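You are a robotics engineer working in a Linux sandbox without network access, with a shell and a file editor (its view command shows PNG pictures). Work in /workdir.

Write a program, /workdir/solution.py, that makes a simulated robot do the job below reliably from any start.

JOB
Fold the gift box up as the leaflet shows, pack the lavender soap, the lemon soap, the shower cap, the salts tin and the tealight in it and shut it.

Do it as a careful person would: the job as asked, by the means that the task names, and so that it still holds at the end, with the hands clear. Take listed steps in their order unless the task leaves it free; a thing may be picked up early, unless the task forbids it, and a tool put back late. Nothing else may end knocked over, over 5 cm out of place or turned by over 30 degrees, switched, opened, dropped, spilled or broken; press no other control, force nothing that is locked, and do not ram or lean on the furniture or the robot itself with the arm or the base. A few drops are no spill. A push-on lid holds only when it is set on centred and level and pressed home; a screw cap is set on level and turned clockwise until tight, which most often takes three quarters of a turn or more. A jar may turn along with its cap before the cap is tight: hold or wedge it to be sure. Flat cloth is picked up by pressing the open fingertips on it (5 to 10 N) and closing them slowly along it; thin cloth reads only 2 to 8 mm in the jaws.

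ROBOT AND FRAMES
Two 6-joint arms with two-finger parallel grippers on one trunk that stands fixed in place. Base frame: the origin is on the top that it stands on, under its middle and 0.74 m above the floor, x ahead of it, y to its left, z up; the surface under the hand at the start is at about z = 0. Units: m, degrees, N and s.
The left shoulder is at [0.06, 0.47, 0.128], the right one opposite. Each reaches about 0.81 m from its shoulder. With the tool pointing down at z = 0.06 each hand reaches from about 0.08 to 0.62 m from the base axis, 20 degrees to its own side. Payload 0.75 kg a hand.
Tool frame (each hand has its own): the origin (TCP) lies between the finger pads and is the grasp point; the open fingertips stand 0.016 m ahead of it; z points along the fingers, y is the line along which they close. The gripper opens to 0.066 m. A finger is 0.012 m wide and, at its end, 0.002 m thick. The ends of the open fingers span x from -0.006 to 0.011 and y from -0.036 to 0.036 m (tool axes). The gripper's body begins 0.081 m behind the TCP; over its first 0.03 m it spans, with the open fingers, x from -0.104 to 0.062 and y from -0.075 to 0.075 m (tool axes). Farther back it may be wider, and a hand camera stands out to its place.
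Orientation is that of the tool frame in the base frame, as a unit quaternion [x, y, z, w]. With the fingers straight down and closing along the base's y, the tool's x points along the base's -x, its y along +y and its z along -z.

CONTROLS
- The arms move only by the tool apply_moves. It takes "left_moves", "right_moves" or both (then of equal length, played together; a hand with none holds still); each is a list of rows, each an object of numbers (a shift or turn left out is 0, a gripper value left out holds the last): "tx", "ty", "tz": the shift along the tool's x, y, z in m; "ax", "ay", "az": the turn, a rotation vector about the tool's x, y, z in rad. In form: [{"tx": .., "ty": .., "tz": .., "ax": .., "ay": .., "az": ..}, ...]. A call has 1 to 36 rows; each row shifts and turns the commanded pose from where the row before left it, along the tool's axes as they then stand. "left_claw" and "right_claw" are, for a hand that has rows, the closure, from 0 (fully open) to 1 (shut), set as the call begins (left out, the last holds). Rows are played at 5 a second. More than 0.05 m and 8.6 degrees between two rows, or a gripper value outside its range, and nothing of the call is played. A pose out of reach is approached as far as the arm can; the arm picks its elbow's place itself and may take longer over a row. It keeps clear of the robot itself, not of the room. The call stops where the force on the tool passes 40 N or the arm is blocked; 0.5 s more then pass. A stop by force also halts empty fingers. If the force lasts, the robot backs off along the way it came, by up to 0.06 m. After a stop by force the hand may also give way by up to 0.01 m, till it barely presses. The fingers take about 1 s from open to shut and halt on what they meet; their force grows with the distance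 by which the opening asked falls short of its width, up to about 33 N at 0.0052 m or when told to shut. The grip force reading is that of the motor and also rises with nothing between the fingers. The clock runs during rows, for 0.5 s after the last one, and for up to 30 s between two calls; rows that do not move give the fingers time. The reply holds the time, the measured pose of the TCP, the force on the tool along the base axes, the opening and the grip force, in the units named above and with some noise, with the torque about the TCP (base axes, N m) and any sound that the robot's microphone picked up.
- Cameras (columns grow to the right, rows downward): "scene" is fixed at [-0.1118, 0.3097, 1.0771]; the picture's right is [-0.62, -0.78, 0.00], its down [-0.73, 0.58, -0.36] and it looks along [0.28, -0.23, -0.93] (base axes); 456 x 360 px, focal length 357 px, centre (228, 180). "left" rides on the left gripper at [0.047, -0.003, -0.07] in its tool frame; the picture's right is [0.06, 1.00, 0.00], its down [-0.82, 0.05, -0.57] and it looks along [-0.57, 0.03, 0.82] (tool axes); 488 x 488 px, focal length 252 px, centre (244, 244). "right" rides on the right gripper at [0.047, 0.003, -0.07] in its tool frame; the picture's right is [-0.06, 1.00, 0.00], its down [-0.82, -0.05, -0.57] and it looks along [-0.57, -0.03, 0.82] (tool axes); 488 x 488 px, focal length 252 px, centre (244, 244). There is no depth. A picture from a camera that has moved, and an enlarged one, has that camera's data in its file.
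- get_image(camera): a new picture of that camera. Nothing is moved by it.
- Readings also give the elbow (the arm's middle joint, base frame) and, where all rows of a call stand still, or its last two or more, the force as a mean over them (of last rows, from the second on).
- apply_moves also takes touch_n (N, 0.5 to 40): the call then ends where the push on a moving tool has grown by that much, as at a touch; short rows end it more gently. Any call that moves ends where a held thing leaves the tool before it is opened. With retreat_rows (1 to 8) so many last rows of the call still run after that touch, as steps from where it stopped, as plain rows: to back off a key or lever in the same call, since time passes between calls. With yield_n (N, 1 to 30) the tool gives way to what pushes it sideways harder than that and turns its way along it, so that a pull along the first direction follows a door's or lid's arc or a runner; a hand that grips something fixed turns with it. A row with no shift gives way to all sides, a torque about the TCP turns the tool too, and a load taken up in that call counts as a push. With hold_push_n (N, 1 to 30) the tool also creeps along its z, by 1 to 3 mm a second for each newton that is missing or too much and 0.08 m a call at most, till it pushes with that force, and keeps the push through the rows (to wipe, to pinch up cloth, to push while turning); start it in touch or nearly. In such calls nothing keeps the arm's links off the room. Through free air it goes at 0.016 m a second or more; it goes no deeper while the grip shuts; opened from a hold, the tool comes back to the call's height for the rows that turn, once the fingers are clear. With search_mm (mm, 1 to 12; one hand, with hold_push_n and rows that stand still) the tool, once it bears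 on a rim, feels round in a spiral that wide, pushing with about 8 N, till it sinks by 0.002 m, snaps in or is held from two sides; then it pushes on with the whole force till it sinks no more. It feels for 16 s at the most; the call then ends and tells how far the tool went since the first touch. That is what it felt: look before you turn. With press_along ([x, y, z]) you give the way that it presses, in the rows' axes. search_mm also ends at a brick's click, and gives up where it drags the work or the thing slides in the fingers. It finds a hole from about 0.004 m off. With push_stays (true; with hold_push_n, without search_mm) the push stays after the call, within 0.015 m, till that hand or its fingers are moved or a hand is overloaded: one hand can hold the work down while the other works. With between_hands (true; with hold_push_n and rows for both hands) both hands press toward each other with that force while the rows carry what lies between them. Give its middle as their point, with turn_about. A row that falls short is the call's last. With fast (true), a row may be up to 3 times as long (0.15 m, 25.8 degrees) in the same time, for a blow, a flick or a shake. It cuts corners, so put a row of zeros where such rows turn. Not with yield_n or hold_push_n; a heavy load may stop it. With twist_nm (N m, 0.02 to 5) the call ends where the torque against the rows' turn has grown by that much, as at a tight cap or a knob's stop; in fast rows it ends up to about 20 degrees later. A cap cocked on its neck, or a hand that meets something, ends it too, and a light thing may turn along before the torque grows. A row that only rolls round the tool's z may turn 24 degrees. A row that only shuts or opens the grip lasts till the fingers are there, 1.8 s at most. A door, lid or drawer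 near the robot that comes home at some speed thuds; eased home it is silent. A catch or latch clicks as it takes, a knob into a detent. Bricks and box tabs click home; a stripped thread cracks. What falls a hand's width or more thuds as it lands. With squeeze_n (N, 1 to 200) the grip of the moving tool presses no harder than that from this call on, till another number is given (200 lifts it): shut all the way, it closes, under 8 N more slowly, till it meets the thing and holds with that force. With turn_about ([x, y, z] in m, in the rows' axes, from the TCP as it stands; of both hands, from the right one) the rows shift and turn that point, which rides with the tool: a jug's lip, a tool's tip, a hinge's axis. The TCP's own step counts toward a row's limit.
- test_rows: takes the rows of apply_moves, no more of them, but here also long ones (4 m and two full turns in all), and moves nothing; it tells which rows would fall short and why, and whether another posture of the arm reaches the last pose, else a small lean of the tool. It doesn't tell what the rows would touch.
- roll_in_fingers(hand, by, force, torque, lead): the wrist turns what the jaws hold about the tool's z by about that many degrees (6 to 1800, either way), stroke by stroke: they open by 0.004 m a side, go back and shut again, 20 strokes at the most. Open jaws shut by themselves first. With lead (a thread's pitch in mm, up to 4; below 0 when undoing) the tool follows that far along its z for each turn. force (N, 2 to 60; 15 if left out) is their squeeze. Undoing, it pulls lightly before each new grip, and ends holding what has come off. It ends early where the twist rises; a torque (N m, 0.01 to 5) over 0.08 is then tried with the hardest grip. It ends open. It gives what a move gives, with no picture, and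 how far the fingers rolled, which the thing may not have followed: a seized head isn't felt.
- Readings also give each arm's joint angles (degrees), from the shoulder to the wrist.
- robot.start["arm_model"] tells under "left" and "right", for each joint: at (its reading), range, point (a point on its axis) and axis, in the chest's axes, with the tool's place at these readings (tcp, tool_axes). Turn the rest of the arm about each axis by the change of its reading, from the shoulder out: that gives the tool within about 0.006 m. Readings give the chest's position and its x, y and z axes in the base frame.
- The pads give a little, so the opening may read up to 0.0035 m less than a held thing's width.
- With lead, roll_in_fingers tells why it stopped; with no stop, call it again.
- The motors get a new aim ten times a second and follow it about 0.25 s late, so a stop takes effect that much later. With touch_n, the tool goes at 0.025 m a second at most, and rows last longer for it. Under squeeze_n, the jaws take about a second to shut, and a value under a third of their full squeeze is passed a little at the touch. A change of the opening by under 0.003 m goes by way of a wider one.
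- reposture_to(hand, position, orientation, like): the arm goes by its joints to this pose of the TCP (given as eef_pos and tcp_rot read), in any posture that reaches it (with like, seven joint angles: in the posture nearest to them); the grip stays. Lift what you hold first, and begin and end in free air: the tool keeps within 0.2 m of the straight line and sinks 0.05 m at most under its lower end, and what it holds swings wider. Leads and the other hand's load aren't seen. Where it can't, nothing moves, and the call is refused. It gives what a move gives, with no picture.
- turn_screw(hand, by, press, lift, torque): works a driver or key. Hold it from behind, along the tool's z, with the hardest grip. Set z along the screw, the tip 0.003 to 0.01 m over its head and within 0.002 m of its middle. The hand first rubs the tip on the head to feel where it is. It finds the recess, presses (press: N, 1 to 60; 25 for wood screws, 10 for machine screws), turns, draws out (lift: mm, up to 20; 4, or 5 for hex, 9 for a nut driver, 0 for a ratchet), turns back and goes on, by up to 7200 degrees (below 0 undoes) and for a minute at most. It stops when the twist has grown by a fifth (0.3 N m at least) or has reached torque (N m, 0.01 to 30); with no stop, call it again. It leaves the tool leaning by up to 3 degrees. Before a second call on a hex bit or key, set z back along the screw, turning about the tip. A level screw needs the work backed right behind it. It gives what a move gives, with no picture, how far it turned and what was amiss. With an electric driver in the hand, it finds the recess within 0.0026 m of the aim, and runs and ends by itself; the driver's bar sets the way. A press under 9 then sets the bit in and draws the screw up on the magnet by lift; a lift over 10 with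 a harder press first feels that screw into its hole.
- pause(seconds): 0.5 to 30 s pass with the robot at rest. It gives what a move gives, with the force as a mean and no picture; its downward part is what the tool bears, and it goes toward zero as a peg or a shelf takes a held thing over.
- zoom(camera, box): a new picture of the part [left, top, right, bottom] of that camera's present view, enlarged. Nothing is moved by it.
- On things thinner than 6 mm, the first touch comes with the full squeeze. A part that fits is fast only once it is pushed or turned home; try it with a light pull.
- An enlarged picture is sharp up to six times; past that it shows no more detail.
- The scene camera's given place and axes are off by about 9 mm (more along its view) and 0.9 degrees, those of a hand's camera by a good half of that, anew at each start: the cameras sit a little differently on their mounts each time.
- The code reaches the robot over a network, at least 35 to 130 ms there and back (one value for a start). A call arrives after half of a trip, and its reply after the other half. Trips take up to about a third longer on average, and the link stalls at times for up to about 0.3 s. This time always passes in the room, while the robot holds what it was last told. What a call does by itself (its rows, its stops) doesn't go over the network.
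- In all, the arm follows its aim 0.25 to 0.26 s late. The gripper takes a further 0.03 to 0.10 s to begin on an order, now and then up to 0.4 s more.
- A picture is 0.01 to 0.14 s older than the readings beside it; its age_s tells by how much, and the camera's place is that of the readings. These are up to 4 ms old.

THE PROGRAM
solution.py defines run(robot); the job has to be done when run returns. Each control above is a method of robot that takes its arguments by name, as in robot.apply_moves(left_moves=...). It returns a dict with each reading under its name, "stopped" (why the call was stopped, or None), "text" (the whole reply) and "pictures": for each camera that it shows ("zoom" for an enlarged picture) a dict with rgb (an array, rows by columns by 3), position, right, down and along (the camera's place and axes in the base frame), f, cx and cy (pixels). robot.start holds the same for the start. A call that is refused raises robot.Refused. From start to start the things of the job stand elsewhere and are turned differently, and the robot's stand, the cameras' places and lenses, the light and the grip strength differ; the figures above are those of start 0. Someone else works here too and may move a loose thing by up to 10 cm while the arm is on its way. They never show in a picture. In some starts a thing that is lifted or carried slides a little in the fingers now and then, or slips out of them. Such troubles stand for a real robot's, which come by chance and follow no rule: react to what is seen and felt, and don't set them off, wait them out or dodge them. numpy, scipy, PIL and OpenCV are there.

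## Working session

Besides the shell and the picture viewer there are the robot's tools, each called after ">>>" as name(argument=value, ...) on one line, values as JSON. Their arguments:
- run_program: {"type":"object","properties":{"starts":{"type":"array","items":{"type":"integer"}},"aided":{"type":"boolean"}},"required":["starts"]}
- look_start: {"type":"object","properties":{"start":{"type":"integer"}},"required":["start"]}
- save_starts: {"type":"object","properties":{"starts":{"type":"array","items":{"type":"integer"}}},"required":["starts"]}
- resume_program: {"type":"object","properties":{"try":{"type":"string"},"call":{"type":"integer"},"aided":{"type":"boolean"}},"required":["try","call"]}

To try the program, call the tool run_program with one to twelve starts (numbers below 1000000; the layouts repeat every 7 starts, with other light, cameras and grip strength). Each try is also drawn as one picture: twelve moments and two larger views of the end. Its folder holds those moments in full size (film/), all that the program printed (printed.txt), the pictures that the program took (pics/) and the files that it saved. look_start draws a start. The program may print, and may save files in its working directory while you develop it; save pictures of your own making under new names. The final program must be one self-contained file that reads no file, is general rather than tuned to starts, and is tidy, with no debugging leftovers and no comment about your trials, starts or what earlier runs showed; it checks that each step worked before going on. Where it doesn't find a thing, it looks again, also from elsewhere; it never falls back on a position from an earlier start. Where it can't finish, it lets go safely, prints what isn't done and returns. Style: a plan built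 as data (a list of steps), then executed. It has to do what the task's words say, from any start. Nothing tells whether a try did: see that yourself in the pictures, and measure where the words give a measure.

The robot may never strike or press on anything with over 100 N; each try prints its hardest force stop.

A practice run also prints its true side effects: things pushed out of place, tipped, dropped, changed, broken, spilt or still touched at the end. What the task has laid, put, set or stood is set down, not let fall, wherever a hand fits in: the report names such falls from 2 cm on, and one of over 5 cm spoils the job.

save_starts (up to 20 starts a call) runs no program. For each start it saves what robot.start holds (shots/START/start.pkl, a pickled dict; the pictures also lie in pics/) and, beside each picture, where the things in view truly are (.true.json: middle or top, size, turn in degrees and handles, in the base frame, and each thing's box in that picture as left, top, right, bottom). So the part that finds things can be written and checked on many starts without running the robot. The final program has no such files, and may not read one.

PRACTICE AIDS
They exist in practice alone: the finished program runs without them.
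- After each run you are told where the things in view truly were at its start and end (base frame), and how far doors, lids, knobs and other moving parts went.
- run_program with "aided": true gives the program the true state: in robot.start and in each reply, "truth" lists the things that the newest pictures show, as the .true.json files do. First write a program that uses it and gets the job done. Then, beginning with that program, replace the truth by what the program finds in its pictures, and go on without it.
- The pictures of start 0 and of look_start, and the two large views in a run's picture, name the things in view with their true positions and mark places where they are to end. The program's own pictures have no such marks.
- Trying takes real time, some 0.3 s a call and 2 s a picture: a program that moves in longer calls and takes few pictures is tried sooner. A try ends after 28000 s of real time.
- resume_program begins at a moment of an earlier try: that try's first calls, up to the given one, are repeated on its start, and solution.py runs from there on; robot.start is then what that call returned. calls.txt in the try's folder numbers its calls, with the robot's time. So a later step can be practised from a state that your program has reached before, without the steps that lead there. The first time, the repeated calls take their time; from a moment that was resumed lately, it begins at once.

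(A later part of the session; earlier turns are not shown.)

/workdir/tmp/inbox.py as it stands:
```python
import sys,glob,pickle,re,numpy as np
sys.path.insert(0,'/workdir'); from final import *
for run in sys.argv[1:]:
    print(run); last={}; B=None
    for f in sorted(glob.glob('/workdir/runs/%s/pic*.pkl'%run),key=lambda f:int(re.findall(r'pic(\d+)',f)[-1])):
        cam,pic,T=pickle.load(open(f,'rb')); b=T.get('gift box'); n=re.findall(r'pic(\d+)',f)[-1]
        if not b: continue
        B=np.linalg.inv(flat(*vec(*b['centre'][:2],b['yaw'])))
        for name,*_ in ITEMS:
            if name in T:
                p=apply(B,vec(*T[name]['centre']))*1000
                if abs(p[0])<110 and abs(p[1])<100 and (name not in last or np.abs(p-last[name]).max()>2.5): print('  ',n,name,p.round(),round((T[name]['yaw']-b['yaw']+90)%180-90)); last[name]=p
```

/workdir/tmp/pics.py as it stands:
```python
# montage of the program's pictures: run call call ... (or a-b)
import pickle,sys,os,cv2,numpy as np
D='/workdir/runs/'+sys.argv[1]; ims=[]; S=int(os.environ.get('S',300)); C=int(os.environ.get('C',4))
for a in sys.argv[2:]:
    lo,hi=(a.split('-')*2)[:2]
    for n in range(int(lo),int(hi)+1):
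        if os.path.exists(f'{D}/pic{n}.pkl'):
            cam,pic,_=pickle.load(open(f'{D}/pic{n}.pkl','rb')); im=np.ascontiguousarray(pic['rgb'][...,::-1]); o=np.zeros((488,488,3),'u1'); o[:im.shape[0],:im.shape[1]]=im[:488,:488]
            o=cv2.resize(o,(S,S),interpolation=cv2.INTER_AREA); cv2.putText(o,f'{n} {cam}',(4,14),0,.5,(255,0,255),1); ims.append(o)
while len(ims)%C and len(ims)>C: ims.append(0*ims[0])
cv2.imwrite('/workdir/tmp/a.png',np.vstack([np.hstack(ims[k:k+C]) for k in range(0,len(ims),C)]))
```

```bash
cd /workdir; ls runs/086_start26/*.pkl | sed 's/.*\///' | grep pic | sed 's/pic//;s/.pkl//' | sort -n | awk '$1>485 && $1<520' | tr '\n' ' '; S=480 C=3 python3 tmp/pics.py 086_start26 487-504; python3 tmp/inbox.py 086_start26; cat src/item.py
```

```text
487 488 490 495 500 503 504 506 507 511 513 514 516 517 086_start26
   404 lavender soap [-47.  38.  84.] -90
   409 lavender soap [-47.  44.  13.] -90
   430 lemon soap [47. 42. 81.] -89
   435 lemon soap [43. 42. 13.] -90
   467 shower cap [-38. -32.  88.] 0
   473 shower cap [-37. -30.  12.] 0
   481 salts tin [ 39. -30.  86.] -31
   487 salts tin [ 37. -29.  13.] -31
   495 tealight [-4. 44. 79.] 36
   500 tealight [ 0. 41. 21.] 39
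   511 shower cap [-38. -36.  12.] -7
   511 lavender soap [-48.  48.  13.] -90
   511 lemon soap [42. 45. 13.] -90
   511 salts tin [ 37. -25.  13.] -31
   511 tealight [ 1. 45. 21.] 39
   513 shower cap [-39. -39.  12.] -9
   521 shower cap [-40. -36.  12.] -10
   521 lavender soap [-49.  52.  13.] -90
   521 lemon soap [42. 49. 13.] -90
   521 salts tin [ 37. -22.  13.] -29
   521 tealight [ 0. 48. 21.] 39
   531 lavender soap [-50.  55.  13.] -90
   531 lemon soap [41. 52. 13.] -90
   541 lavender soap [-50.  57.  13.] -89
   541 tealight [-0. 52. 21.] 38
   544 lemon soap [41. 55. 13.] 89
   554 shower cap [-43. -33.  12.] -22
   554 salts tin [ 38. -19.  13.] -20
   556 tealight [ 3. 51. 22.] 41
   558 shower cap [-43. -28.  12.] -24
   558 lemon soap [40. 52. 13.] 89
   558 salts tin [ 35. -18.  13.] -20
   565 tealight [ 3. 63. 23.] 64
   572 tealight [ 6. 61. 22.] 75
   574 lemon soap [44. 51. 13.] -90
   580 shower cap [-43. -24.  12.] -22
   580 lavender soap [-56.  37.  13.] 89
   580 salts tin [ 37. -16.  13.] -21
   580 tealight [ 7. 64. 22.] 73
   590 shower cap [-35.   1.  12.] -11
   590 lavender soap [-52.  58.  13.] 83
   613 lavender soap [-38.  26.  13.] 80
   686 lavender soap [-46.  66.  77.] -90
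   692 lavender soap [-45.  69.  13.] -89
   703 lavender soap [-60.  64.  13.] -72
   726 lemon soap [46. 71. 78.] -89
   731 lemon soap [48. 68. 13.] -89
   742 lemon soap [11. 66. 13.] -89
   764 lavender soap [-55.  67.  13.] -73
   773 lavender soap [-47.  34.  13.] -73
   787 lavender soap [-39.  41.  13.] -72
   794 lavender soap [-44.  69.  81.] -89
   800 lavender soap [-44.  70.  13.] -90


# ---------------------------------------------------------------- the items
class Item:
    """A thing to be packed; its pose lies under its middle, with x along its length."""

    def __init__(self, name, size, slot, hue, saturation, skirt):
        self.name, self.size, self.slot, self.round = name, vec(*size), raised(flat(*slot), CARD), size[0] == size[1]
        self.hue, self.saturation, self.skirt = hue, saturation, skirt
        self.pose, self.sure, self.packings = None, 0.6 if hue is None else 0.45, 0
        self.turns = pose(R=turn(2, np.arange(0, 180, 15) if self.round else [0]))
        x, y, z = self.size / 2
        if self.round:
            self.normals = turn(2, np.arange(0, 360, 15)) @ X
            self.rim, self.cores = x * self.normals, (x - z) * self.normals[::3]
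        else:
            edge = np.array(along_sides([(x, -y), (x, y), (-x, y), (-x, -y)], 0.008))
            self.rim, self.normals = edge[:, :3] * (1, 1, 0), edge[:, [3, 2, 0]] * (1, -1, 0)
            self.cores = vec(*[(i * (x - z), j * (y - z), 0) for i in (-1, -0.33, 0.33, 1) for j in (-1, 1)])

    @property
    def balls(self):
        return with_radii(apply(self.pose, self.cores + self.size[2] / 2 * Z), 0.575 * self.size[2])


# name, size, place and turn in the box, hue (None: white), saturation, how far down its sides the colour goes
ITEMS = [("shower cap", (0.068, 0.04, 0.018), (-0.038, -0.03, 0), 341, 0.26, 0.018),
         ("lavender soap", (0.062, 0.042, 0.02), (-0.046, 0.041, 90), 260, 0.35, 0.02),
         ("lemon soap", (0.062, 0.042, 0.02), (0.046, 0.041, 90), 52, 0.6, 0.02),
         ("salts tin", (0.05, 0.05, 0.02), (0.038, -0.028, 0), 215, 0.55, 0.006),
         ("tealight", (0.038, 0.038, 0.018), (0, 0.043, 0), None, 0, 0)]
```

View /workdir/tmp/a.png

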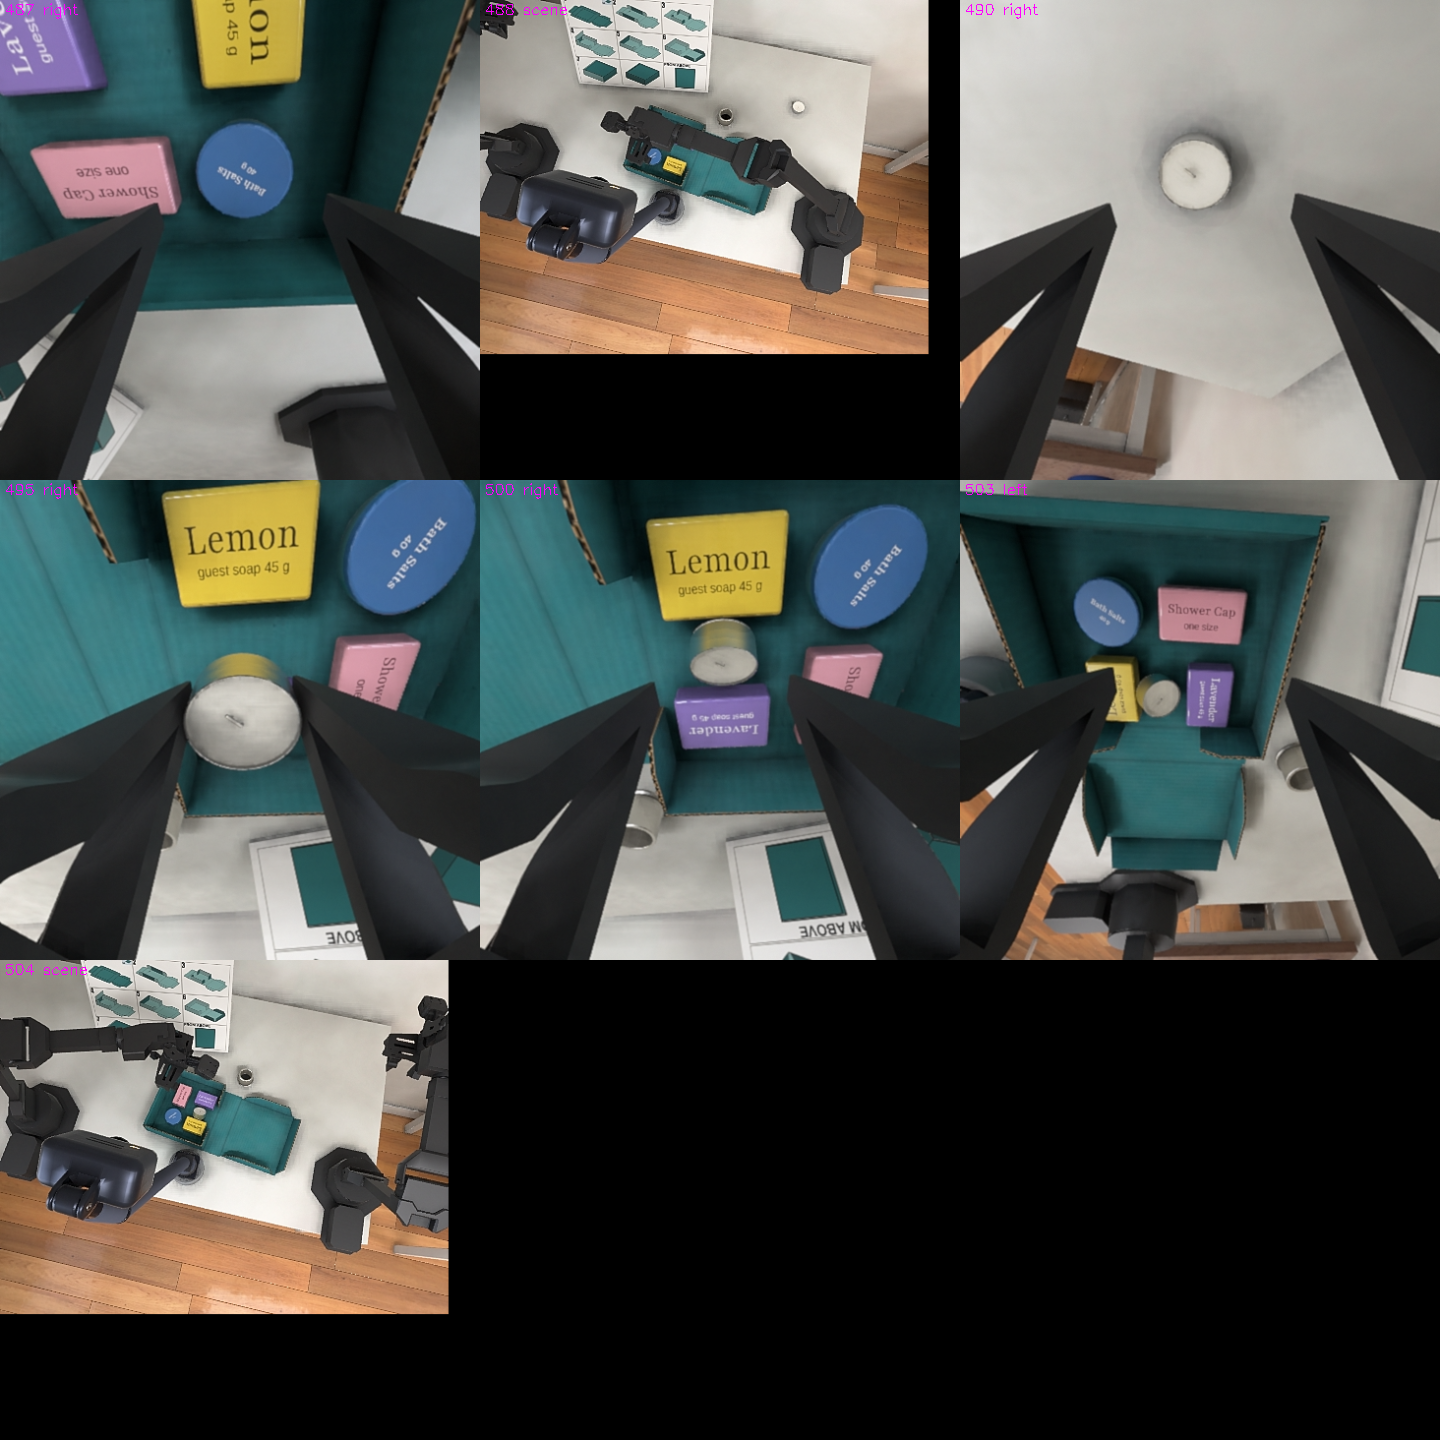

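```bash
cd /workdir; cat src/card.py src/find.py; cat tmp/inbox.py
```

```text
# ---------------------------------------------------------------- the blank
# Box frame: origin under the middle of the floor panel, +y toward the lid, z up.
CARD = 0.003
HX, HY, WALL = 0.1015, 0.0915, 0.053
EAR_Y, TOP_Y, INNER_Y, LID_Y, FLAP_Y, WING_X = 0.0885, 0.1445, 0.151, 0.145, 0.3175, 0.0975


def make_panels():
    """name: (parent, point on the crease, crease axis, outline); folding up turns about the axis."""
    def both(half):
        return [(x, y) for x, y in half] + [(-x, y) for x, y in half[::-1]]
    panels = {
        "floor": (None, None, None, both([(HX, -HY), (HX, HY)])),
        "front": ("floor", (0, -HY), (-1, 0), both([(0.1028, -TOP_Y), (0.1028, -HY)])),
        "top": ("front", (0, -TOP_Y), (-1, 0), both([(0.0988, -INNER_Y), (0.0988, -TOP_Y)])),
        "inner": ("top", (0, -INNER_Y), (-1, 0), both([(0.097, -0.2025), (0.0988, -INNER_Y)])),
        "back": ("floor", (0, HY), (1, 0), both([(HX, HY), (HX, LID_Y)])),
        "lid": ("back", (0, LID_Y), (1, 0), both([(WING_X, LID_Y), (WING_X, FLAP_Y)])),
        "flap": ("lid", (0, FLAP_Y), (1, 0), both([(0.0917, FLAP_Y), (0.0802, 0.3615)])),
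    }
    for s, tag in ((1, "+"), (-1, "-")):
        def put(points, t=1):
            return [(s * x, t * y) for x, y in points][::s * t]
        panels["side" + tag] = ("floor", (s * HX, 0), (0, -s),
                                put([(HX, -EAR_Y), (0.1544, -EAR_Y), (0.1544, EAR_Y), (HX, EAR_Y)]))
        ear = [(0.1043, EAR_Y), (0.1524, EAR_Y), (0.1524, 0.1283), (0.1428, 0.1483), (0.1043, 0.1483)]
        panels["front ear" + tag] = ("side" + tag, (0, -EAR_Y), (-1, 0), put(ear, -1))
        panels["back ear" + tag] = ("side" + tag, (0, EAR_Y), (1, 0), put(ear))
        panels["wing" + tag] = ("lid", (s * WING_X, 0), (0, -s),
                                put([(WING_X, 0.1515), (0.110, 0.1555), (0.1215, 0.166), (0.132, 0.181),
                                     (0.1419, 0.200), (0.1419, 0.2925), (WING_X, 0.309)]))
    return panels


PANELS = make_panels()
NAMES = list(PANELS)
HINGES = NAMES[1:]
TABS = [[(s * 0.039, -0.2025), (s * 0.040, -0.2055), (s * 0.072, -0.2055), (s * 0.073, -0.2025)][::s] for s in (1, -1)]
PLATES = [(name, PANELS[name][3]) for name in NAMES] + [("inner", tab) for tab in TABS]


def frames(angles):
    """For each panel the pose that takes its flat coordinates into the box frame."""
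    out = {"floor": np.eye(4)}
    for name, (parent, point, axis, _) in PANELS.items():
        if parent:
            R, pivot = expm(np.radians(angles.get(name, 0.0)) * vec(*axis, 0)), vec(*point, CARD / 2)
            out[name] = out[parent] @ pose(pivot - R @ pivot, R)
    return out


def sides(outline):
    """Both ends and the outward normal of each side of an outline that runs anticlockwise."""
    ends = zip(np.array(outline), np.roll(outline, -1, 0))
    return [(a, b, unit(vec(b[1] - a[1], a[0] - b[0]))) for a, b in ends]


def inside(outline, xy):
    return np.all([(xy - a) @ normal < 0 for a, _, normal in sides(outline)], 0)


def along_sides(outline, gap):
    """Evenly spread points on an outline, each with the direction of its side."""
    counts = [round(np.linalg.norm(b - a) / gap) for a, b, _ in sides(outline)]
    return [(*(a + (b - a) * (k + 0.5) / n), *unit(b - a)) for (a, b, _), n in zip(sides(outline), counts) for k in range(n)]


def make_cover(outline, gap=0.02):
    """Points that cover a panel."""
    grid = np.mgrid[-0.16:0.16:gap, -0.21:0.37:gap].reshape(2, -1).T
    xy = np.r_[np.array(along_sides(outline, 0.015))[:, :2], grid[inside(outline, grid)], outline]
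    return np.c_[xy, np.full(len(xy), CARD / 2)]


COVER = {name: make_cover(PANELS[name][3]) for name in NAMES}


def card_points(angles, names=NAMES):
    places = frames(angles)
    return np.concatenate([apply(places[name], COVER[name]) for name in names])


def thinned(points, step=0.02):
    """Of the points in each cell of a grid, the one farthest from the box's long axis."""
    points = points[np.argsort(-np.abs(points[:, 0]) - 0.3 * np.abs(points[:, 1]))]
    cells = np.rint(points / step + (0, 0, 0.1)).astype(int) @ (1, 100, 10000)
    return points[np.unique(cells, return_index=True)[1]]


# ---------------------------------------------------------------- finding things
COMPASS = (turn(2, np.arange(360)) @ X)[:, :2]


def search(score, tries, spread, chance, rounds=6, keep=12):
    """Improve on some tries by scattering new ones ever closer round the best; returns the best ones and their scores."""
    scores = np.concatenate([score(chunk) for chunk in np.array_split(tries, len(tries) // 1000 + 1)])
    for k in range(rounds):
        best = np.argsort(-scores)[:keep]
        new = np.repeat(tries[best], 12, 0)
        new += chance.normal(size=new.shape) * spread * 0.6 ** k
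        tries, scores = np.r_[tries[best], new], np.r_[scores[best], score(new)]
    return tries[scores.argmax()], scores.max()


def seek_box(views, angles, near, spread, chance):
    """The pose of the box (x, y, yaw), within a spread of a given one, that best covers the teal in these views."""
    tries = near + spread * chance.uniform(-1, 1, (int(np.prod(spread / vec(0.012, 0.012, 4))) + 200, 3))
    points = card_points(angles)
    points = points[chance.permutation(len(points))[:200]]
    fields = [cv2.GaussianBlur(view.clear * (2.5 * view.teal - 1.5), (0, 0), 1.5) for view in views]

    def score(tries):
        placed = apply(flat(*tries.T), points)
        return sum(sample(field, view.project(placed)).mean(1) for view, field in zip(views, fields))
    return search(score, tries, vec(0.015, 0.015, 5), chance, 7, 25)[0]


def likeness(view, item):
    """How much each pixel looks like the item; for the white one, how light it is."""
    hue, saturation, value = np.moveaxis(view.hsv, 2, 0)
    if item.hue is None:
        return 10 * np.log(view.rgb.min(2) + 20)
    off = np.abs((hue - item.hue + 180) % 360 - 180)
    return ramp(off, 22, 12) * ramp(saturation / item.saturation, 0.25, 0.65) * ramp(value, 0.15, 0.25)


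def outline_match(view, field, item, poses):
    """For each pose of an item: how well its outline fits a view, summed over the outline, and how much of it is seen."""
    eye = apply(np.linalg.inv(poses), view.pose[:3, 3])
    facing = ((eye[:, None] - item.rim) * item.normals).sum(-1) > 0
    rim = item.rim + (item.size[2] - item.skirt * facing)[..., None] * Z
    least = 1.2 * np.linalg.norm(eye[0]) / view.f
    gaps = np.maximum(vec(0.001, 0.003, 0.006), least)[:, None, None, None] * item.normals
    inner, outer = (view.project(apply(poses, rim + s * gaps)) for s in (-1, 1))
    seen = sample(view.clear, inner) * sample(view.clear, outer)
    fit = np.clip(sample(field, inner) - sample(field, outer), -1, 1)
    if item.hue is None:
        fit -= ramp(sample(view.hsv[..., 1], inner), 0.15, 0.3)
    else:
        fit = 0.75 * fit + 0.25 * ramp(np.linalg.norm(sample(view.rgb, inner) - sample(view.rgb, outer), axis=-1), 10, 70)
    return (fit * seen).mean((0, 2)), seen.mean((0, 2))


def fit_item(views, item, near, spread, chance, count=300):
    """The pose near a given one (within spread: x, y, turn, z) at which an item fits the views best, and how well."""
    fields = [likeness(view, item) for view in views]

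    def placed(tries):
        return near @ pose(tries[:, [0, 1, 3]], turn(2, tries[:, 2]))

    def score(tries):
        fit, seen = np.sum([outline_match(view, field, item, placed(tries)) for view, field in zip(views, fields)], 0)
        return fit / np.maximum(seen, 0.6 * len(views) ** 0.5) - 0.01 * ((tries / (spread + 1e-9)) ** 2)[:, [0, 1, 3]].sum(1)
    spread = vec(*spread) * (1, 1, not item.round, 1)
    best, quality = search(score, spread * chance.uniform(-1, 1, (count, 4)), np.minimum(spread, (0.004, 0.004, 10, 0.004)), chance, 7, 6)
    return placed(best[None])[0], quality


def in_sight(view, item, card):
    """Whether neither the robot nor the card hides an item."""
    uv = view.project(apply(item.pose, 1.3 * item.rim + item.size[2] * Z))
    return sample(view.clear, uv).min() > 0.9 and cdist(uv, view.project(card)).min() > 6


def from_above(view, image, height=0.0):
    """A picture's values for the cells of the grid."""
    return sample(image, view.project(np.dstack([GRID, np.full(GRID.shape[:2], height)])))


def seek_item(views, item, allowed, chance):
    """The pose on the allowed cells at which an item fits the views best, and how well."""
    reach = item.size[1] / 2 - 0.006, np.linalg.norm(item.rim, axis=1).max() + 0.006
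    rings = np.rint(vec(*reach)[:, None, None] * (turn(2, np.arange(0, 360, 30)) @ X)[:, :2] / CELL).astype(int)
    fit, seen = 0, 0
    for view in views:
        field, clear = (from_above(view, image, item.size[2]) for image in (likeness(view, item), view.clear))
        for steps in zip(*rings):
            (inner, a), (outer, b) = ([np.roll(image, -step, (0, 1)) for image in (field, clear)] for step in steps)
            fit, seen = fit + np.clip(inner - outer, -1, 1) * a * b, seen + a * b
    total = np.where(allowed, fit / (seen + 12), -1)
    total[total < ndimage.maximum_filter(total, 9)] = -1
    peaks = GRID.reshape(-1, 2)[np.argsort(-total.ravel())[:4 if item.hue is None else 1]]
    return max((fit_item(views, item, pose((*xy, 0)), (0.012, 0.012, 90, 0), chance, 120) for xy in peaks), key=lambda fit: fit[1])


def stamp(balls, margin):
    """The cells that lie under some balls."""
    mask = np.zeros(GRID.shape[:2], "u1")
    for x, y, _, radius in balls:
        cv2.circle(mask, np.int32((vec(x, y) - CORNER)[::-1] / CELL + 0.5).tolist(), round((radius + margin) / CELL), 1, -1)
    return mask > 0


def hull(mask):
    return cv2.fillConvexPoly(np.zeros(mask.shape, "u1"), cv2.convexHull(cv2.findNonZero(np.uint8(mask))), 1) > 0


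def share(views, masks):
    """For each cell, in what share of the views that see it a mask holds; one half where none does."""
    seen = [from_above(view, view.clear) > 0.9 for view in views]
    return (sum(a * b for a, b in zip(seen, masks)) + 0.05) / (sum(seen) + 0.1)


def morph(mask, how, size):
    return cv2.morphologyEx(np.uint8(mask), how, disc(size)) > 0


def map_table(views, middle):
    """The table: the plain stretch round a point on it, up to the straight edges beyond which the floor shows."""
    plain = share(views, [from_above(view, view.hsv[..., 1]) < 0.16 for view in views])
    floor = share(views, [from_above(view, ramp(view.hsv[..., 1], 0.2, 0.24) * (1 - view.teal)) for view in views])
    floor = morph(floor > 0.55, cv2.MORPH_OPEN, 13)
    labels, _ = ndimage.label(morph(plain > 0.7, cv2.MORPH_OPEN, 7))
    near = labels[np.linalg.norm(GRID - middle, axis=-1) < 0.3]
    table = ndimage.binary_fill_holes(hull(np.isin(labels, near[near > 0])) & ~floor)
    border = table & morph(floor & ~table, cv2.MORPH_DILATE, 5)
    for _ in range(4):
        ahead = np.rint((GRID[border] - middle) @ COMPASS.T / CELL).astype(int)
        votes = np.array([np.bincount(a[a > 0], minlength=300) for a in ahead.T])
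        way, steps = np.unravel_index(votes.argmax(), votes.shape)
        if votes.max() > 45:
            beyond = (GRID - middle) @ COMPASS[way] - steps * CELL
            table, border = table & (beyond < CELL), border & (beyond < -3 * CELL)
    return table


def map_things(views, table, known, middle):
    """How high things stand that are not known; a large one is taken to slope back, away from the middle."""
    masks, inner = [], ~known & (depth(table) > 0.02)
    for view in views:
        sharp = cv2.morphologyEx(np.log(view.rgb.min(2) + 20), cv2.MORPH_GRADIENT, disc(3)) > 0.13
        marks = from_above(view, np.maximum(sharp, view.teal) * cv2.erode(view.clear, disc(5))) > 0.4
        masks.append(morph(marks & inner, cv2.MORPH_CLOSE, 11))
    things, traces = (morph((share(views, masks) > least) & inner, cv2.MORPH_OPEN, 5) for least in (0.55, 0.3))
    labels, _ = ndimage.label(things)
    large = things & (np.bincount(labels.ravel())[labels] > 300)
    large = traces & morph(large, cv2.MORPH_DILATE, 61) & (depth(~things | large) > 0.04) | large
    groups, count = ndimage.label(morph(large, cv2.MORPH_DILATE, 31))
    height = np.where(morph(things, cv2.MORPH_DILATE, 3), 0.05, -1.0)
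    for k in range(1, count + 1):
        cells = morph(hull(large & (groups == k)), cv2.MORPH_DILATE, 3)
        ahead = (GRID[cells] - middle) @ COMPASS.T
        height[cells] = np.minimum(0.06 + 1.4 * (ahead[:, ahead.min(0).argmax()] - ahead.min(0).max()), 0.3)
    return height
import sys,glob,pickle,re,numpy as np
sys.path.insert(0,'/workdir'); from final import *
for run in sys.argv[1:]:
    print(run); last={}; B=None
    for f in sorted(glob.glob('/workdir/runs/%s/pic*.pkl'%run),key=lambda f:int(re.findall(r'pic(\d+)',f)[-1])):
        cam,pic,T=pickle.load(open(f,'rb')); b=T.get('gift box'); n=re.findall(r'pic(\d+)',f)[-1]
        if not b: continue
        B=np.linalg.inv(flat(*vec(*b['centre'][:2],b['yaw'])))
        for name,*_ in ITEMS:
            if name in T:
                p=apply(B,vec(*T[name]['centre']))*1000
                if abs(p[0])<110 and abs(p[1])<100 and (name not in last or np.abs(p-last[name]).max()>2.5): print('  ',n,name,p.round(),round((T[name]['yaw']-b['yaw']+90)%180-90)); last[name]=p
```

```bash
cd /workdir; grep -n -B22 -A6 'passed its limit' runs/086_start21/log.txt | cut -c1-190 | head -90; python3 tmp/t15.py 2>&1 | tail -60
```

```text
1-  1 l t8 at 315 289 300 err -1 -1.1 0.5 F 0 1 -1 w66.0    
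2-  3 r t14 at 317 -289 300 err 1.1 0.8 0.4 F -1 0 -1 w66.0    
3-  6 l t20 at 219 241 302 err -0.7 1.2 -1.6 F 0 0 -2 w66.0    
4-  8 r t24 at 220 -240 302 err -0.1 -0.1 -2.3 F 1 2 2 w66.0    
5-  10 l t29 at 149 220 303 err -0.8 0 -1.5 F 1 -2 0 w66.0    
6-  12 r t33 at 149 -221 301 err -0.7 -0.4 -2.8 F 0 1 0 w66.0    
7-  15 l t40 at 291 134 303 err 1.1 0.9 3.9 F -4 6 -5 w66.0    
8-  17 r t47 at 291 -135 304 err 1.2 -2.1 4.3 F -2 -2 -2 w66.0    
9-  19 l t53 at 302 470 261 err 0.2 0.3 -1.4 F 2 0 2 w66.0    
10-  20 r t60 at 302 -470 259 err -0.2 -0.4 -2.7 F 1 1 1 w66.0    
11-SURVEY 21 cpu27 box 57 171 178 e(3 -3 1.0) sho(9 -2 0 0) lav(7 -3 0 -1) lem(7 0 0 0) sal(8 -1 0 0) tea(7 -1 0 0)
12-STEP fold both sides up 21
13- * 22 scene x1 0.99 box 57 171 178 e(3 -3 1.0) 0s
14-  23 r t83 at -131 36 43 err 2.4 -1.7 3.8 F 0 3 -1 w66.0    
15-  24 l t91 at 41 20 31 err -3.8 -4.3 -7.2 F 0 -2 0 w0.0    
16- * 25 right x1 0.95 box 59 174 178 e(5 0 1.0) 0s
17-PART side- fold_flap 25 t91 real143 right box 59 174 178 e(5 0 1.0)
18-  26 l t93 at 44 22 5 err -1.4 -2.8 1.8 F 0 -7 21 w0.0    
19-  27 l t94 at 44 22 5 err -1.4 -2.7 1.9 F -2 -8 20 w0.0    
20-  28 r t96 at -129 40 2 err -0.4 1.7 -1.4 F 0 1 9 w65.8    
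21:  29 r t98 at -119 38 2 err 2 0.1 -1.2 F 0 3 1 w66.2 stopped in row 5 (left hand): the force on the tool passed its limit at 41 N (the readings are from after the stop); the commanded pos
22:  29 l t98 at 43 22 5 err -1.4 -3 2 F 0 0 -1 w0.0 stopped in row 5 (left hand): the force on the tool passed its limit at 41 N (the readings are from after the stop); the commanded pose i
23:!!! fold both sides up: stopped in row 5 (left hand): the force on the tool passed its limit at 41 N (the readings are from after the stop); the commanded pose is now the measured one
24-  30 l t100 at 45 24 83 err 1.4 2 7.7 F 1 0 -2 w0.0    
25-  31 r t103 at -120 38 83 err -0.2 -0.2 10.4 F 0 1 -1 w66.2    
26-PEEK side-
27-  32 r t109 at -265 639 256 err 0 4.1 -6.5 F -2 0 1 w66.2    
28-  33 l t115 at -81 1 151 err 1.1 0.3 4.1 F 1 1 -1 w65.7    
29- * 34 left x1 0.95 box 56 172 178 e(3 -1 0.7) 1s
--
378-  334 r t809 at 96 215 38 err -2.8 0.7 2.2 F 10 0 2 w66.3    
379- * 335 right x1 0.92 box 178 60 172 e(3 3 0.8) wing+=48~1(46.1) 1s
380-  336 r t813 at 116 216 27 err -1.9 1.9 -1 F 0 0 -1 w66.3    
381-  336 l t813 at -42 210 9 err 2.2 -0.2 0.8 F 1 0 16 w0.1    
382-  337 r t814 at 104 215 4 err -1.3 1.3 0.3 F 5 0 0 w66.3    
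383-  337 l t814 at -42 210 9 err 2.5 -0.4 0.7 F -3 8 15 w0.1    
384-  338 r t816 at 78 215 39 err -1.5 0.9 -1.4 F 3 -3 -4 w66.3    
385-  339 r t818 at 99 216 35 err -0.5 1.4 0.1 F 4 1 0 w37.1    
386-  340 r t821 at 55 216 20 err -0.5 1.4 0.9 F 4 1 4 w26.1    
387-  342 r t831 at 98 215 71 err 1.2 0.8 -0.3 F 0 0 -2 w26.2    
388- * 343 right x1 0.92 box 181 59 172 e(6 1 0.6) 2s
389-RESULT wing+ 96.2~0.4 96.3 OK
390- * 344 scene x1 0.96 box 183 56 171 e(8 -2 -0.4) 0s
391-  345 l t835 at -44 208 49 err -0.2 1.8 6.4 F -2 4 0 w0.1    
392-  346 l t842 at -49 -430 258 err 0.7 -2.4 -4.1 F 0 -1 0 w0.1    
393-  349 r t861 at -123 211 44 err -1.3 -2.8 6 F 1 1 -1 w66.1    
394-  350 l t868 at 43 211 45 err -2 0.6 6.8 F -1 0 0 w0.1    
395- * 351 right x1 0.91 box 178 61 171 e(4 0 0.3) 0s
396-PART wing- fold_flap 351 t868 real955 right box 178 61 171 e(4 0 0.3)
397-  352 l t870 at 45 208 5 err 0 -1.9 1.1 F -1 -4 6 w0.1    
398-  353 l t872 at 45 208 5 err 0 -1.7 1.2 F 1 -8 14 w0.1    
399-  354 r t874 at -118 215 4 err -2 1.1 0.8 F 0 1 1 w66.1    
400:  355 r t875 at -109 214 3 err -0.7 -0.3 -0.1 F 1 3 0 w66.1 stopped in row 4 (left hand): the force on the tool passed its limit at 42 N (the readings are from after the stop); the comma
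401:  355 l t875 at 44 209 5 err -1.4 -1.1 1.6 F -1 5 2 w0.1 stopped in row 4 (left hand): the force on the tool passed its limit at 42 N (the readings are from after the stop); the commande
402:!!! fold the lid's wings and flap up: stopped in row 4 (left hand): the force on the tool passed its limit at 42 N (the readings are from after the stop); the commanded pose is now the m
403-  356 l t877 at 45 211 83 err 1.1 1.4 7.4 F 0 5 0 w0.1    
404-  357 r t880 at -109 209 82 err 0.2 -3.6 9 F 1 1 -2 w66.1    
405-PEEK wing-
406-  358 l t887 at -60 -427 258 err 0.6 -3.5 -4 F 0 1 -1 w0.1    
407-  359 r t892 at -56 170 134 err 2.2 -0.8 7 F 0 -3 1 w66.1    
408- * 360 right x1 0.88 box 176 60 171 e(2 1 0.5) 1s
085_start17 wing- l r0.30 dig 0.71 Cxx1.16 Czz0.75 aside -0 roll-1 F-1 F0 F0
085_start17 wing- l r0.30 dig 0.70 Cxx1.15 Czz0.78 aside  0 roll 1 F-1 F-1 F3
085_start17 wing+ l r0.53 dig-0.29 Cxx1.25 Czz1.94 aside -1 roll 1 F6
085_start19 side- r r0.57 dig 0.10 Cxx2.97 Czz2.30 aside -1 roll-1 F11
085_start19 side+ l r0.26 dig 0.30 Cxx0.91 Czz0.61 aside -0 roll-1 F9
085_start19 front l r0.30 dig 0.60 Cxx1.11 Czz0.76 aside  0 roll 1 F14
086_start18 side+ r r0.44 dig-0.25 Cxx1.72 Czz1.39 aside  0 roll-1 F6
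086_start18 side- r r0.36 dig 0.01 Cxx1.45 Czz0.99 aside  0 roll 1 F6
086_start18 front r r0.25 dig 0.74 Cxx1.00 Czz0.56 aside -0 roll-1 F5
086_start18 flap  l r0.32 dig 0.61 Cxx1.17 Czz0.84 aside  1 roll 1 F11
086_start18 wing+ l r0.49 dig-0.23 Cxx1.83 Czz1.68 aside -1 roll 1 F9
086_start18 wing- r r0.57 dig 0.06 Cxx3.06 Czz2.26 aside  0 roll 1 F6
086_start19 side- r r0.57 dig 0.10 Cxx2.96 Czz2.28 aside -1 roll-1 F12
086_start19 side+ l r0.27 dig 0.24 Cxx0.92 Czz0.61 aside -1 roll-1 F9
086_start19 front l r0.25 dig 0.38 Cxx0.88 Czz0.58 aside  0 roll 1 F12
086_start19 wing- r r0.33 dig 0.30 Cxx1.21 Czz0.87 aside -1 roll-1 F10
086_start19 wing+ r r0.33 dig-0.00 Cxx1.25 Czz0.84 aside  0 roll 1 F9
086_start19 flap  r r0.28 dig 0.78 Cxx1.14 Czz0.68 aside -0 roll-1 F7
086_start20 side+ r r0.36 dig-0.39 Cxx1.36 Czz0.97 aside  0 roll 1 F10
086_start20 side- r r0.30 dig 0.08 Cxx1.08 Czz0.72 aside  0 roll 1 F8
086_start20 front r r0.29 dig 0.36 Cxx1.03 Czz0.71 aside -1 roll-1 F13
086_start20 wing+ l r0.43 dig-0.15 Cxx1.82 Czz1.33 aside -0 roll 1 F11
086_start20 flap  l r0.29 dig 0.74 Cxx1.14 Czz0.68 aside 20 roll-1 F3
086_start20 wing- l r0.37 dig-0.20 Cxx1.29 Czz1.14 aside 20 roll-1 F1 F1 F1
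086_start20 wing- l r0.34 dig-0.13 Cxx1.37 Czz0.91 aside -0 roll-1 F8
086_start21 side- r r0.58 dig-0.02 Cxx3.14 Czz2.34 aside  0 roll-1 F1 F8
086_start21 side+ l r0.27 dig-0.19 Cxx1.05 Czz0.63 aside -0 roll 1 F6
086_start21 front l r0.29 dig 0.64 Cxx1.11 Czz0.73 aside  0 roll 1 F7
086_start21 wing+ r r0.33 dig-0.12 Cxx1.31 Czz0.87 aside  0 roll-1 F10
086_start21 wing- r r0.33 dig-0.29 Cxx1.30 Czz0.85 aside  1 roll 1 F10
086_start21 flap  r r0.22 dig 0.90 Cxx1.08 Czz0.46 aside-20 roll-1 F14
086_start22 side+ r r0.38 dig-0.31 Cxx1.48 Czz1.09 aside  0 roll 1 F10
086_start22 side- r r0.30 dig-0.04 Cxx1.13 Czz0.74 aside  0 roll 1 F9
086_start22 front r r0.25 dig 0.73 Cxx1.00 Czz0.56 aside -0 roll-1 F6
086_start22 flap  l r0.31 dig 0.66 Cxx1.17 Czz0.80 aside  0 roll 1 F6
086_start22 wing- l r0.38 dig 0.12 Cxx1.56 Czz1.11 aside -0 roll-1 F9
086_start22 wing+ l r0.45 dig-0.22 Cxx1.81 Czz1.47 aside -0 roll 1 F7
086_start23 side- r r0.55 dig 0.11 Cxx2.80 Czz2.17 aside -1 roll-1 F6
086_start23 side+ l r0.29 dig 0.23 Cxx1.02 Czz0.69 aside -1 roll-1 F8
086_start23 front l r0.27 dig 0.60 Cxx1.00 Czz0.66 aside -0 roll 1 F-1 F0 F0
086_start23 front l r0.27 dig 0.60 Cxx1.01 Czz0.64 aside  0 roll 1 F10
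086_start23 front l r0.29 dig 0.52 Cxx1.06 Czz0.73 aside -0 roll 1 F8
086_start23 front l r0.28 dig 0.58 Cxx1.02 Czz0.67 aside -0 roll 1 F8
086_start23 front l r0.34 dig 0.60 Cxx1.20 Czz0.92 aside  0 roll-1 F4
086_start23 front l r0.32 dig 0.68 Cxx1.19 Czz0.86 aside -0 roll 1 F-2
086_start23 wing- r r0.30 dig-0.35 Cxx1.20 Czz0.73 aside  0 roll 1 F9
086_start23 wing+ r r0.28 dig-0.20 Cxx1.05 Czz0.64 aside -0 roll 1 F10
086_start23 flap  r r0.29 dig 0.77 Cxx1.18 Czz0.73 aside -0 roll-1 F14
086_start24 side+ r r0.35 dig-0.15 Cxx1.41 Czz0.95 aside  0 roll 1 F10
086_start24 side- l r0.62 dig 0.17 Cxx2.60 Czz2.83 aside 20 roll 1 F15
086_start24 front r r0.25 dig 0.71 Cxx0.99 Czz0.58 aside -0 roll-1 F8
086_start24 flap  l r0.39 dig 0.38 Cxx1.39 Czz1.16 aside  0 roll 1 F6
086_start24 wing- l r0.41 dig 0.28 Cxx1.57 Czz1.26 aside -0 roll-1 F9
086_start24 wing+ l r0.50 dig-0.20 Cxx1.98 Czz1.80 aside -0 roll 1 F11
086_start26 side- r r0.57 dig 0.10 Cxx2.96 Czz2.28 aside -1 roll-1 F7
086_start26 side+ l r0.26 dig 0.29 Cxx0.90 Czz0.61 aside -0 roll-1 F8
086_start26 front l r0.26 dig 0.36 Cxx0.90 Czz0.60 aside  0 roll 1 F11
086_start26 flap  r r0.29 dig 0.64 Cxx1.10 Czz0.72 aside  1 roll 1 F6
086_start26 wing- r r0.29 dig 0.35 Cxx1.04 Czz0.72 aside -0 roll-1 F8
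086_start26 wing+ r r0.34 dig-0.13 Cxx1.35 Czz0.90 aside -0 roll-1 F9
```

```bash
cd /workdir; awk '/STEP stand/{p=1} /STEP fold the lid/{p=0} p' runs/086_start23/log.txt | cut -c1-150 | awk 'NR>1' | grep -n '' | sed -n '1,175p' | grep -v ' r t' | cut -d: -f2-
```

```text
 * 288 scene x1 0.95 box 85 223 168 e(2 0 0.1) 0s
PULL lavender soap 74 -317
 * sees True 0.83 lav(4 0 0 1)
 * sees True 0.85 lav(3 1 0 1)
  pulled 95 -229
GRASP lavender soap right to 370 -330
 * sees True 0.95 lav(4 1 0 1)
 * 306 right x2 0.96 box 85 222 168 e(2 0 0.9) 1s
 * sees True 0.99 lav(3 2 0 0)
 * sees True 0.90 lav(3 2 0 0)
GRASP tealight right to 350 -410
 * sees True 1.00 tea(3 2 0 0)
 * 319 right x2 0.96 box 85 222 168 e(2 0 0.9) 1s
 * sees False 0.24 tea(3 3 1 0)
 * sees True 1.00 tea(4 3 0 0)
GRASP lemon soap right to 410 -210
 * sees True 0.98 lem(3 1 0 -0)
 * 332 right x2 0.96 box 85 222 168 e(2 0 0.9) 1s
 * sees True 0.99 lem(3 3 0 0)
 * sees True 1.00 lem(2 3 0 0)
  339 l t812 at -59 1 40 err -4.1 1.4 2 F -1 3 -1 w0.0    
 * 342 left x2 0.93 box 85 222 168 e(2 0 0.9) 1s
  343 l t819 at -57 -3 2 err -2.2 -2.7 -0.5 F 0 0 6 w0.0    
  344 l t821 at -57 -2 3 err -2.2 -2.2 -0.4 F 0 1 1 w0.0    
SLIDE to 128 175 165
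  345 l t824 at -69 8 2 err -5.9 1.9 -0.6 F 0 -1 3 w0.0    
 * 346 scene x1 0.95 box 111 183 168 e(3 0 -0.2) 0s
SLIDE to 164 125 165
  347 l t830 at -90 15 3 err -5.9 0.4 -0.3 F 1 -1 1 w0.0    
 * 348 scene x1 0.93 box 152 132 167 e(3 0 0.3) side-=87~1(72.0) 1s
SLIDE to 188 75 165
  349 l t836 at -98 23 3 err -3.7 1.2 -0.4 F 2 0 5 w0.0    
 * 350 scene x1 0.95 box 181 80 166 e(4 0 -0.0) side-=87~1(66.5) 1s
SLIDE to 188 75 165
  351 l t838 at -99 19 3 err -3.9 -1.1 -0.4 F 1 -3 2 w0.0    
  352 l t840 at -97 22 42 err -1.1 1.5 3.7 F -4 2 0 w0.0    
 * 353 left x1 0.68 box 199 74 166 e(15 -2 0.6) side-=87~1(71.0) 1s
GRASP salts tin right to 450 -290
 * sees True 0.99 sal(5 1 0 0)
 * 361 right x2 0.98 box 187 77 165 e(3 1 0.1) side-=85~1(71.0) 1s
 * sees True 1.00 sal(3 4 1 0)
 * sees True 0.97 sal(3 3 0 0)
  367 l t867 at 17 -182 42 err -3.3 0.1 3.7 F 0 1 0 w66.1    
 * 369 left x1 0.92 box 187 78 165 e(3 2 0.4) side-=85~1(71.0) 0s
PART front stand_front 369 t871 real935 left box 187 78 165 e(3 2 0.4)
  372 l t877 at 17 -181 4 err -2.7 -4.1 0.7 F 0 -1 0 w66.1    
  373 l t879 at 16 -166 7 err -4 3.8 4 F -1 -1 1 w66.1    
  374 l t880 at 16 -166 6 err -3.7 3.2 3.6 F 2 -1 7 w66.1    
  375 l t881 at 17 -166 9 err -2.4 3.6 3.3 F -3 0 -1 w66.1    
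  376 l t882 at 17 -169 9 err -2.7 0.6 3 F 1 1 0 w66.1    
  377 l t884 at 16 -181 9 err -3.7 -0.7 3.2 F -2 2 0 w66.1    
  378 l t886 at 19 -180 5 err -1.3 -3.1 1.7 F 0 0 -1 w66.1    
  379 l t889 at 17 -165 7 err -2.8 4.6 3.7 F 1 0 -1 w66.1    
  380 l t890 at 17 -165 6 err -2.8 4.3 3.5 F 0 -1 -1 w66.1    
  381 l t893 at 16 -150 50 err -4.1 10.3 12.3 F 0 1 0 w66.1    
 * 383 left x2 0.83 box 187 81 165 e(3 2 0.2) side-=85~1(71.0) 8s
  384 l t903 at 15 -179 37 err -4.5 -1.6 6.1 F -1 0 1 w66.1    
  385 l t905 at 18 -179 7 err -1.7 -2.3 2.2 F 0 1 0 w66.1    
  386 l t907 at 17 -166 10 err -2.5 3.8 5.8 F 2 -2 0 w66.1    
  387 l t908 at 17 -166 9 err -3.1 3.6 4.8 F 0 1 -1 w66.1    
  388 l t910 at 17 -166 14 err -2.5 3.7 6.3 F 0 0 -3 w66.1    
  389 l t911 at 17 -169 13 err -3.1 0.6 5.8 F 1 -1 0 w66.1    
  390 l t913 at 15 -183 14 err -4.6 -2.4 6.2 F -2 2 -1 w66.1    
  391 l t915 at 18 -181 8 err -2.3 -4.5 3.8 F 1 -1 -1 w66.1    
  392 l t917 at 17 -167 11 err -2.8 2.5 6.5 F 2 -2 0 w66.1    
  393 l t919 at 19 -164 10 err -1.1 5.4 5.8 F 1 0 0 w66.1    
  394 l t922 at 15 -151 51 err -4.5 8.4 13.6 F -1 0 0 w66.1    
 * 396 left x2 0.84 box 187 81 165 e(3 2 0.2) side-=85~1(71.1) 7s
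  397 l t930 at 17 -178 38 err -3.4 -0.3 7.6 F 1 -2 0 w66.1    
  398 l t932 at 18 -180 8 err -2.1 -2.8 4.6 F -1 1 -1 w66.1    
  399 l t935 at 16 -166 11 err -3.8 3.9 7.5 F 1 -1 0 w66.1    
  400 l t936 at 17 -167 10 err -3.1 3 6.9 F 1 0 0 w66.1    
  401 l t937 at 17 -167 10 err -2.6 2.7 3.9 F 1 0 -3 w66.1    
  402 l t938 at 18 -167 11 err -2 2.7 3.8 F -2 2 -3 w66.1    
  403 l t940 at 17 -166 15 err -3 3.2 6.6 F 1 1 -3 w66.1    
  404 l t941 at 17 -168 15 err -2.5 1.4 6.4 F 1 1 0 w66.1    
  405 l t943 at 17 -182 16 err -2.9 -1.8 7.1 F -1 0 -2 w66.1    
  406 l t945 at 18 -180 9 err -1.6 -2.9 5.6 F 0 0 1 w66.1    
  407 l t947 at 16 -165 11 err -4 4.4 7.5 F 1 -2 0 w66.1    
  408 l t948 at 17 -163 10 err -2.4 6.8 6.9 F 0 1 -1 w66.1    
  409 l t951 at 15 -151 52 err -4.3 9.4 15.1 F -2 0 0 w66.1    
 * 411 left x2 0.82 box 187 81 165 e(3 1 0.2) side-=85~1(71.1) 7s
  412 l t960 at 17 -176 40 err -3.1 1.6 9.2 F 1 -2 -1 w66.1    
!!! stand the front wall up and roll it over: the flap does not come up
  413 l t962 at 18 -175 111 err -1.9 1.9 10.1 F 0 1 -1 w66.1    
PEEK front
  415 l t968 at -16 -404 269 err -3.4 1.3 6.9 F -1 0 -1 w66.1    
 * 417 right x1 0.86 box 187 81 165 e(3 3 0.3) side-=85~1(71.1) 2s
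RESULT front -2.8~1.3 0.1 top=-2(0.0) inner=4(-0.0) NOT DONE
 * 418 scene x1 0.94 box 186 80 165 e(2 2 0.1) side-=85~3(71.1) 0s
  419 l t979 at 22 -184 38 err 1.6 -1.9 0.3 F 1 0 0 w66.1    
 * 421 left x1 0.91 box 188 79 165 e(4 1 0.2) side-=85~3(71.1) 0s
PART front stand_front 421 t983 real1055 left box 188 79 165 e(4 1 0.2)
  424 l t989 at 21 -180 3 err 0.8 -3.3 0 F 4 -2 4 w66.1    
  425 l t991 at 19 -169 3 err -1.2 0.5 0.1 F 2 -8 0 w66.1    
  426 l t992 at 19 -169 3 err -0.8 0.4 0.2 F -4 -4 -1 w66.1    
  427 l t994 at 19 -169 7 err -1 0.4 1 F -2 -6 -1 w66.1    
  428 l t995 at 19 -169 6 err -1 0.1 0.3 F -1 0 0 w66.1    
  429 l t997 at 19 -182 7 err -1.1 -1.7 0.9 F -2 2 -1 w66.1    
  430 l t999 at 20 -181 3 err 0.3 -3.9 -0.2 F 0 -1 3 w66.1    
  431 l t1001 at 20 -170 3 err -0.4 0 0.3 F 1 -7 0 w66.1    
  432 l t1002 at 20 -169 3 err -0.3 0.2 0.3 F 1 -9 -1 w66.1    
  433 l t1005 at 18 -161 40 err -1.9 -0.4 3.1 F 1 -10 3 w66.1    
 * 434 left x1 0.82 box 187 81 165 e(3 3 0.0) top=31~7(16.1) inner=3~7(14.7) side-=85~2(71.1) 2s
```

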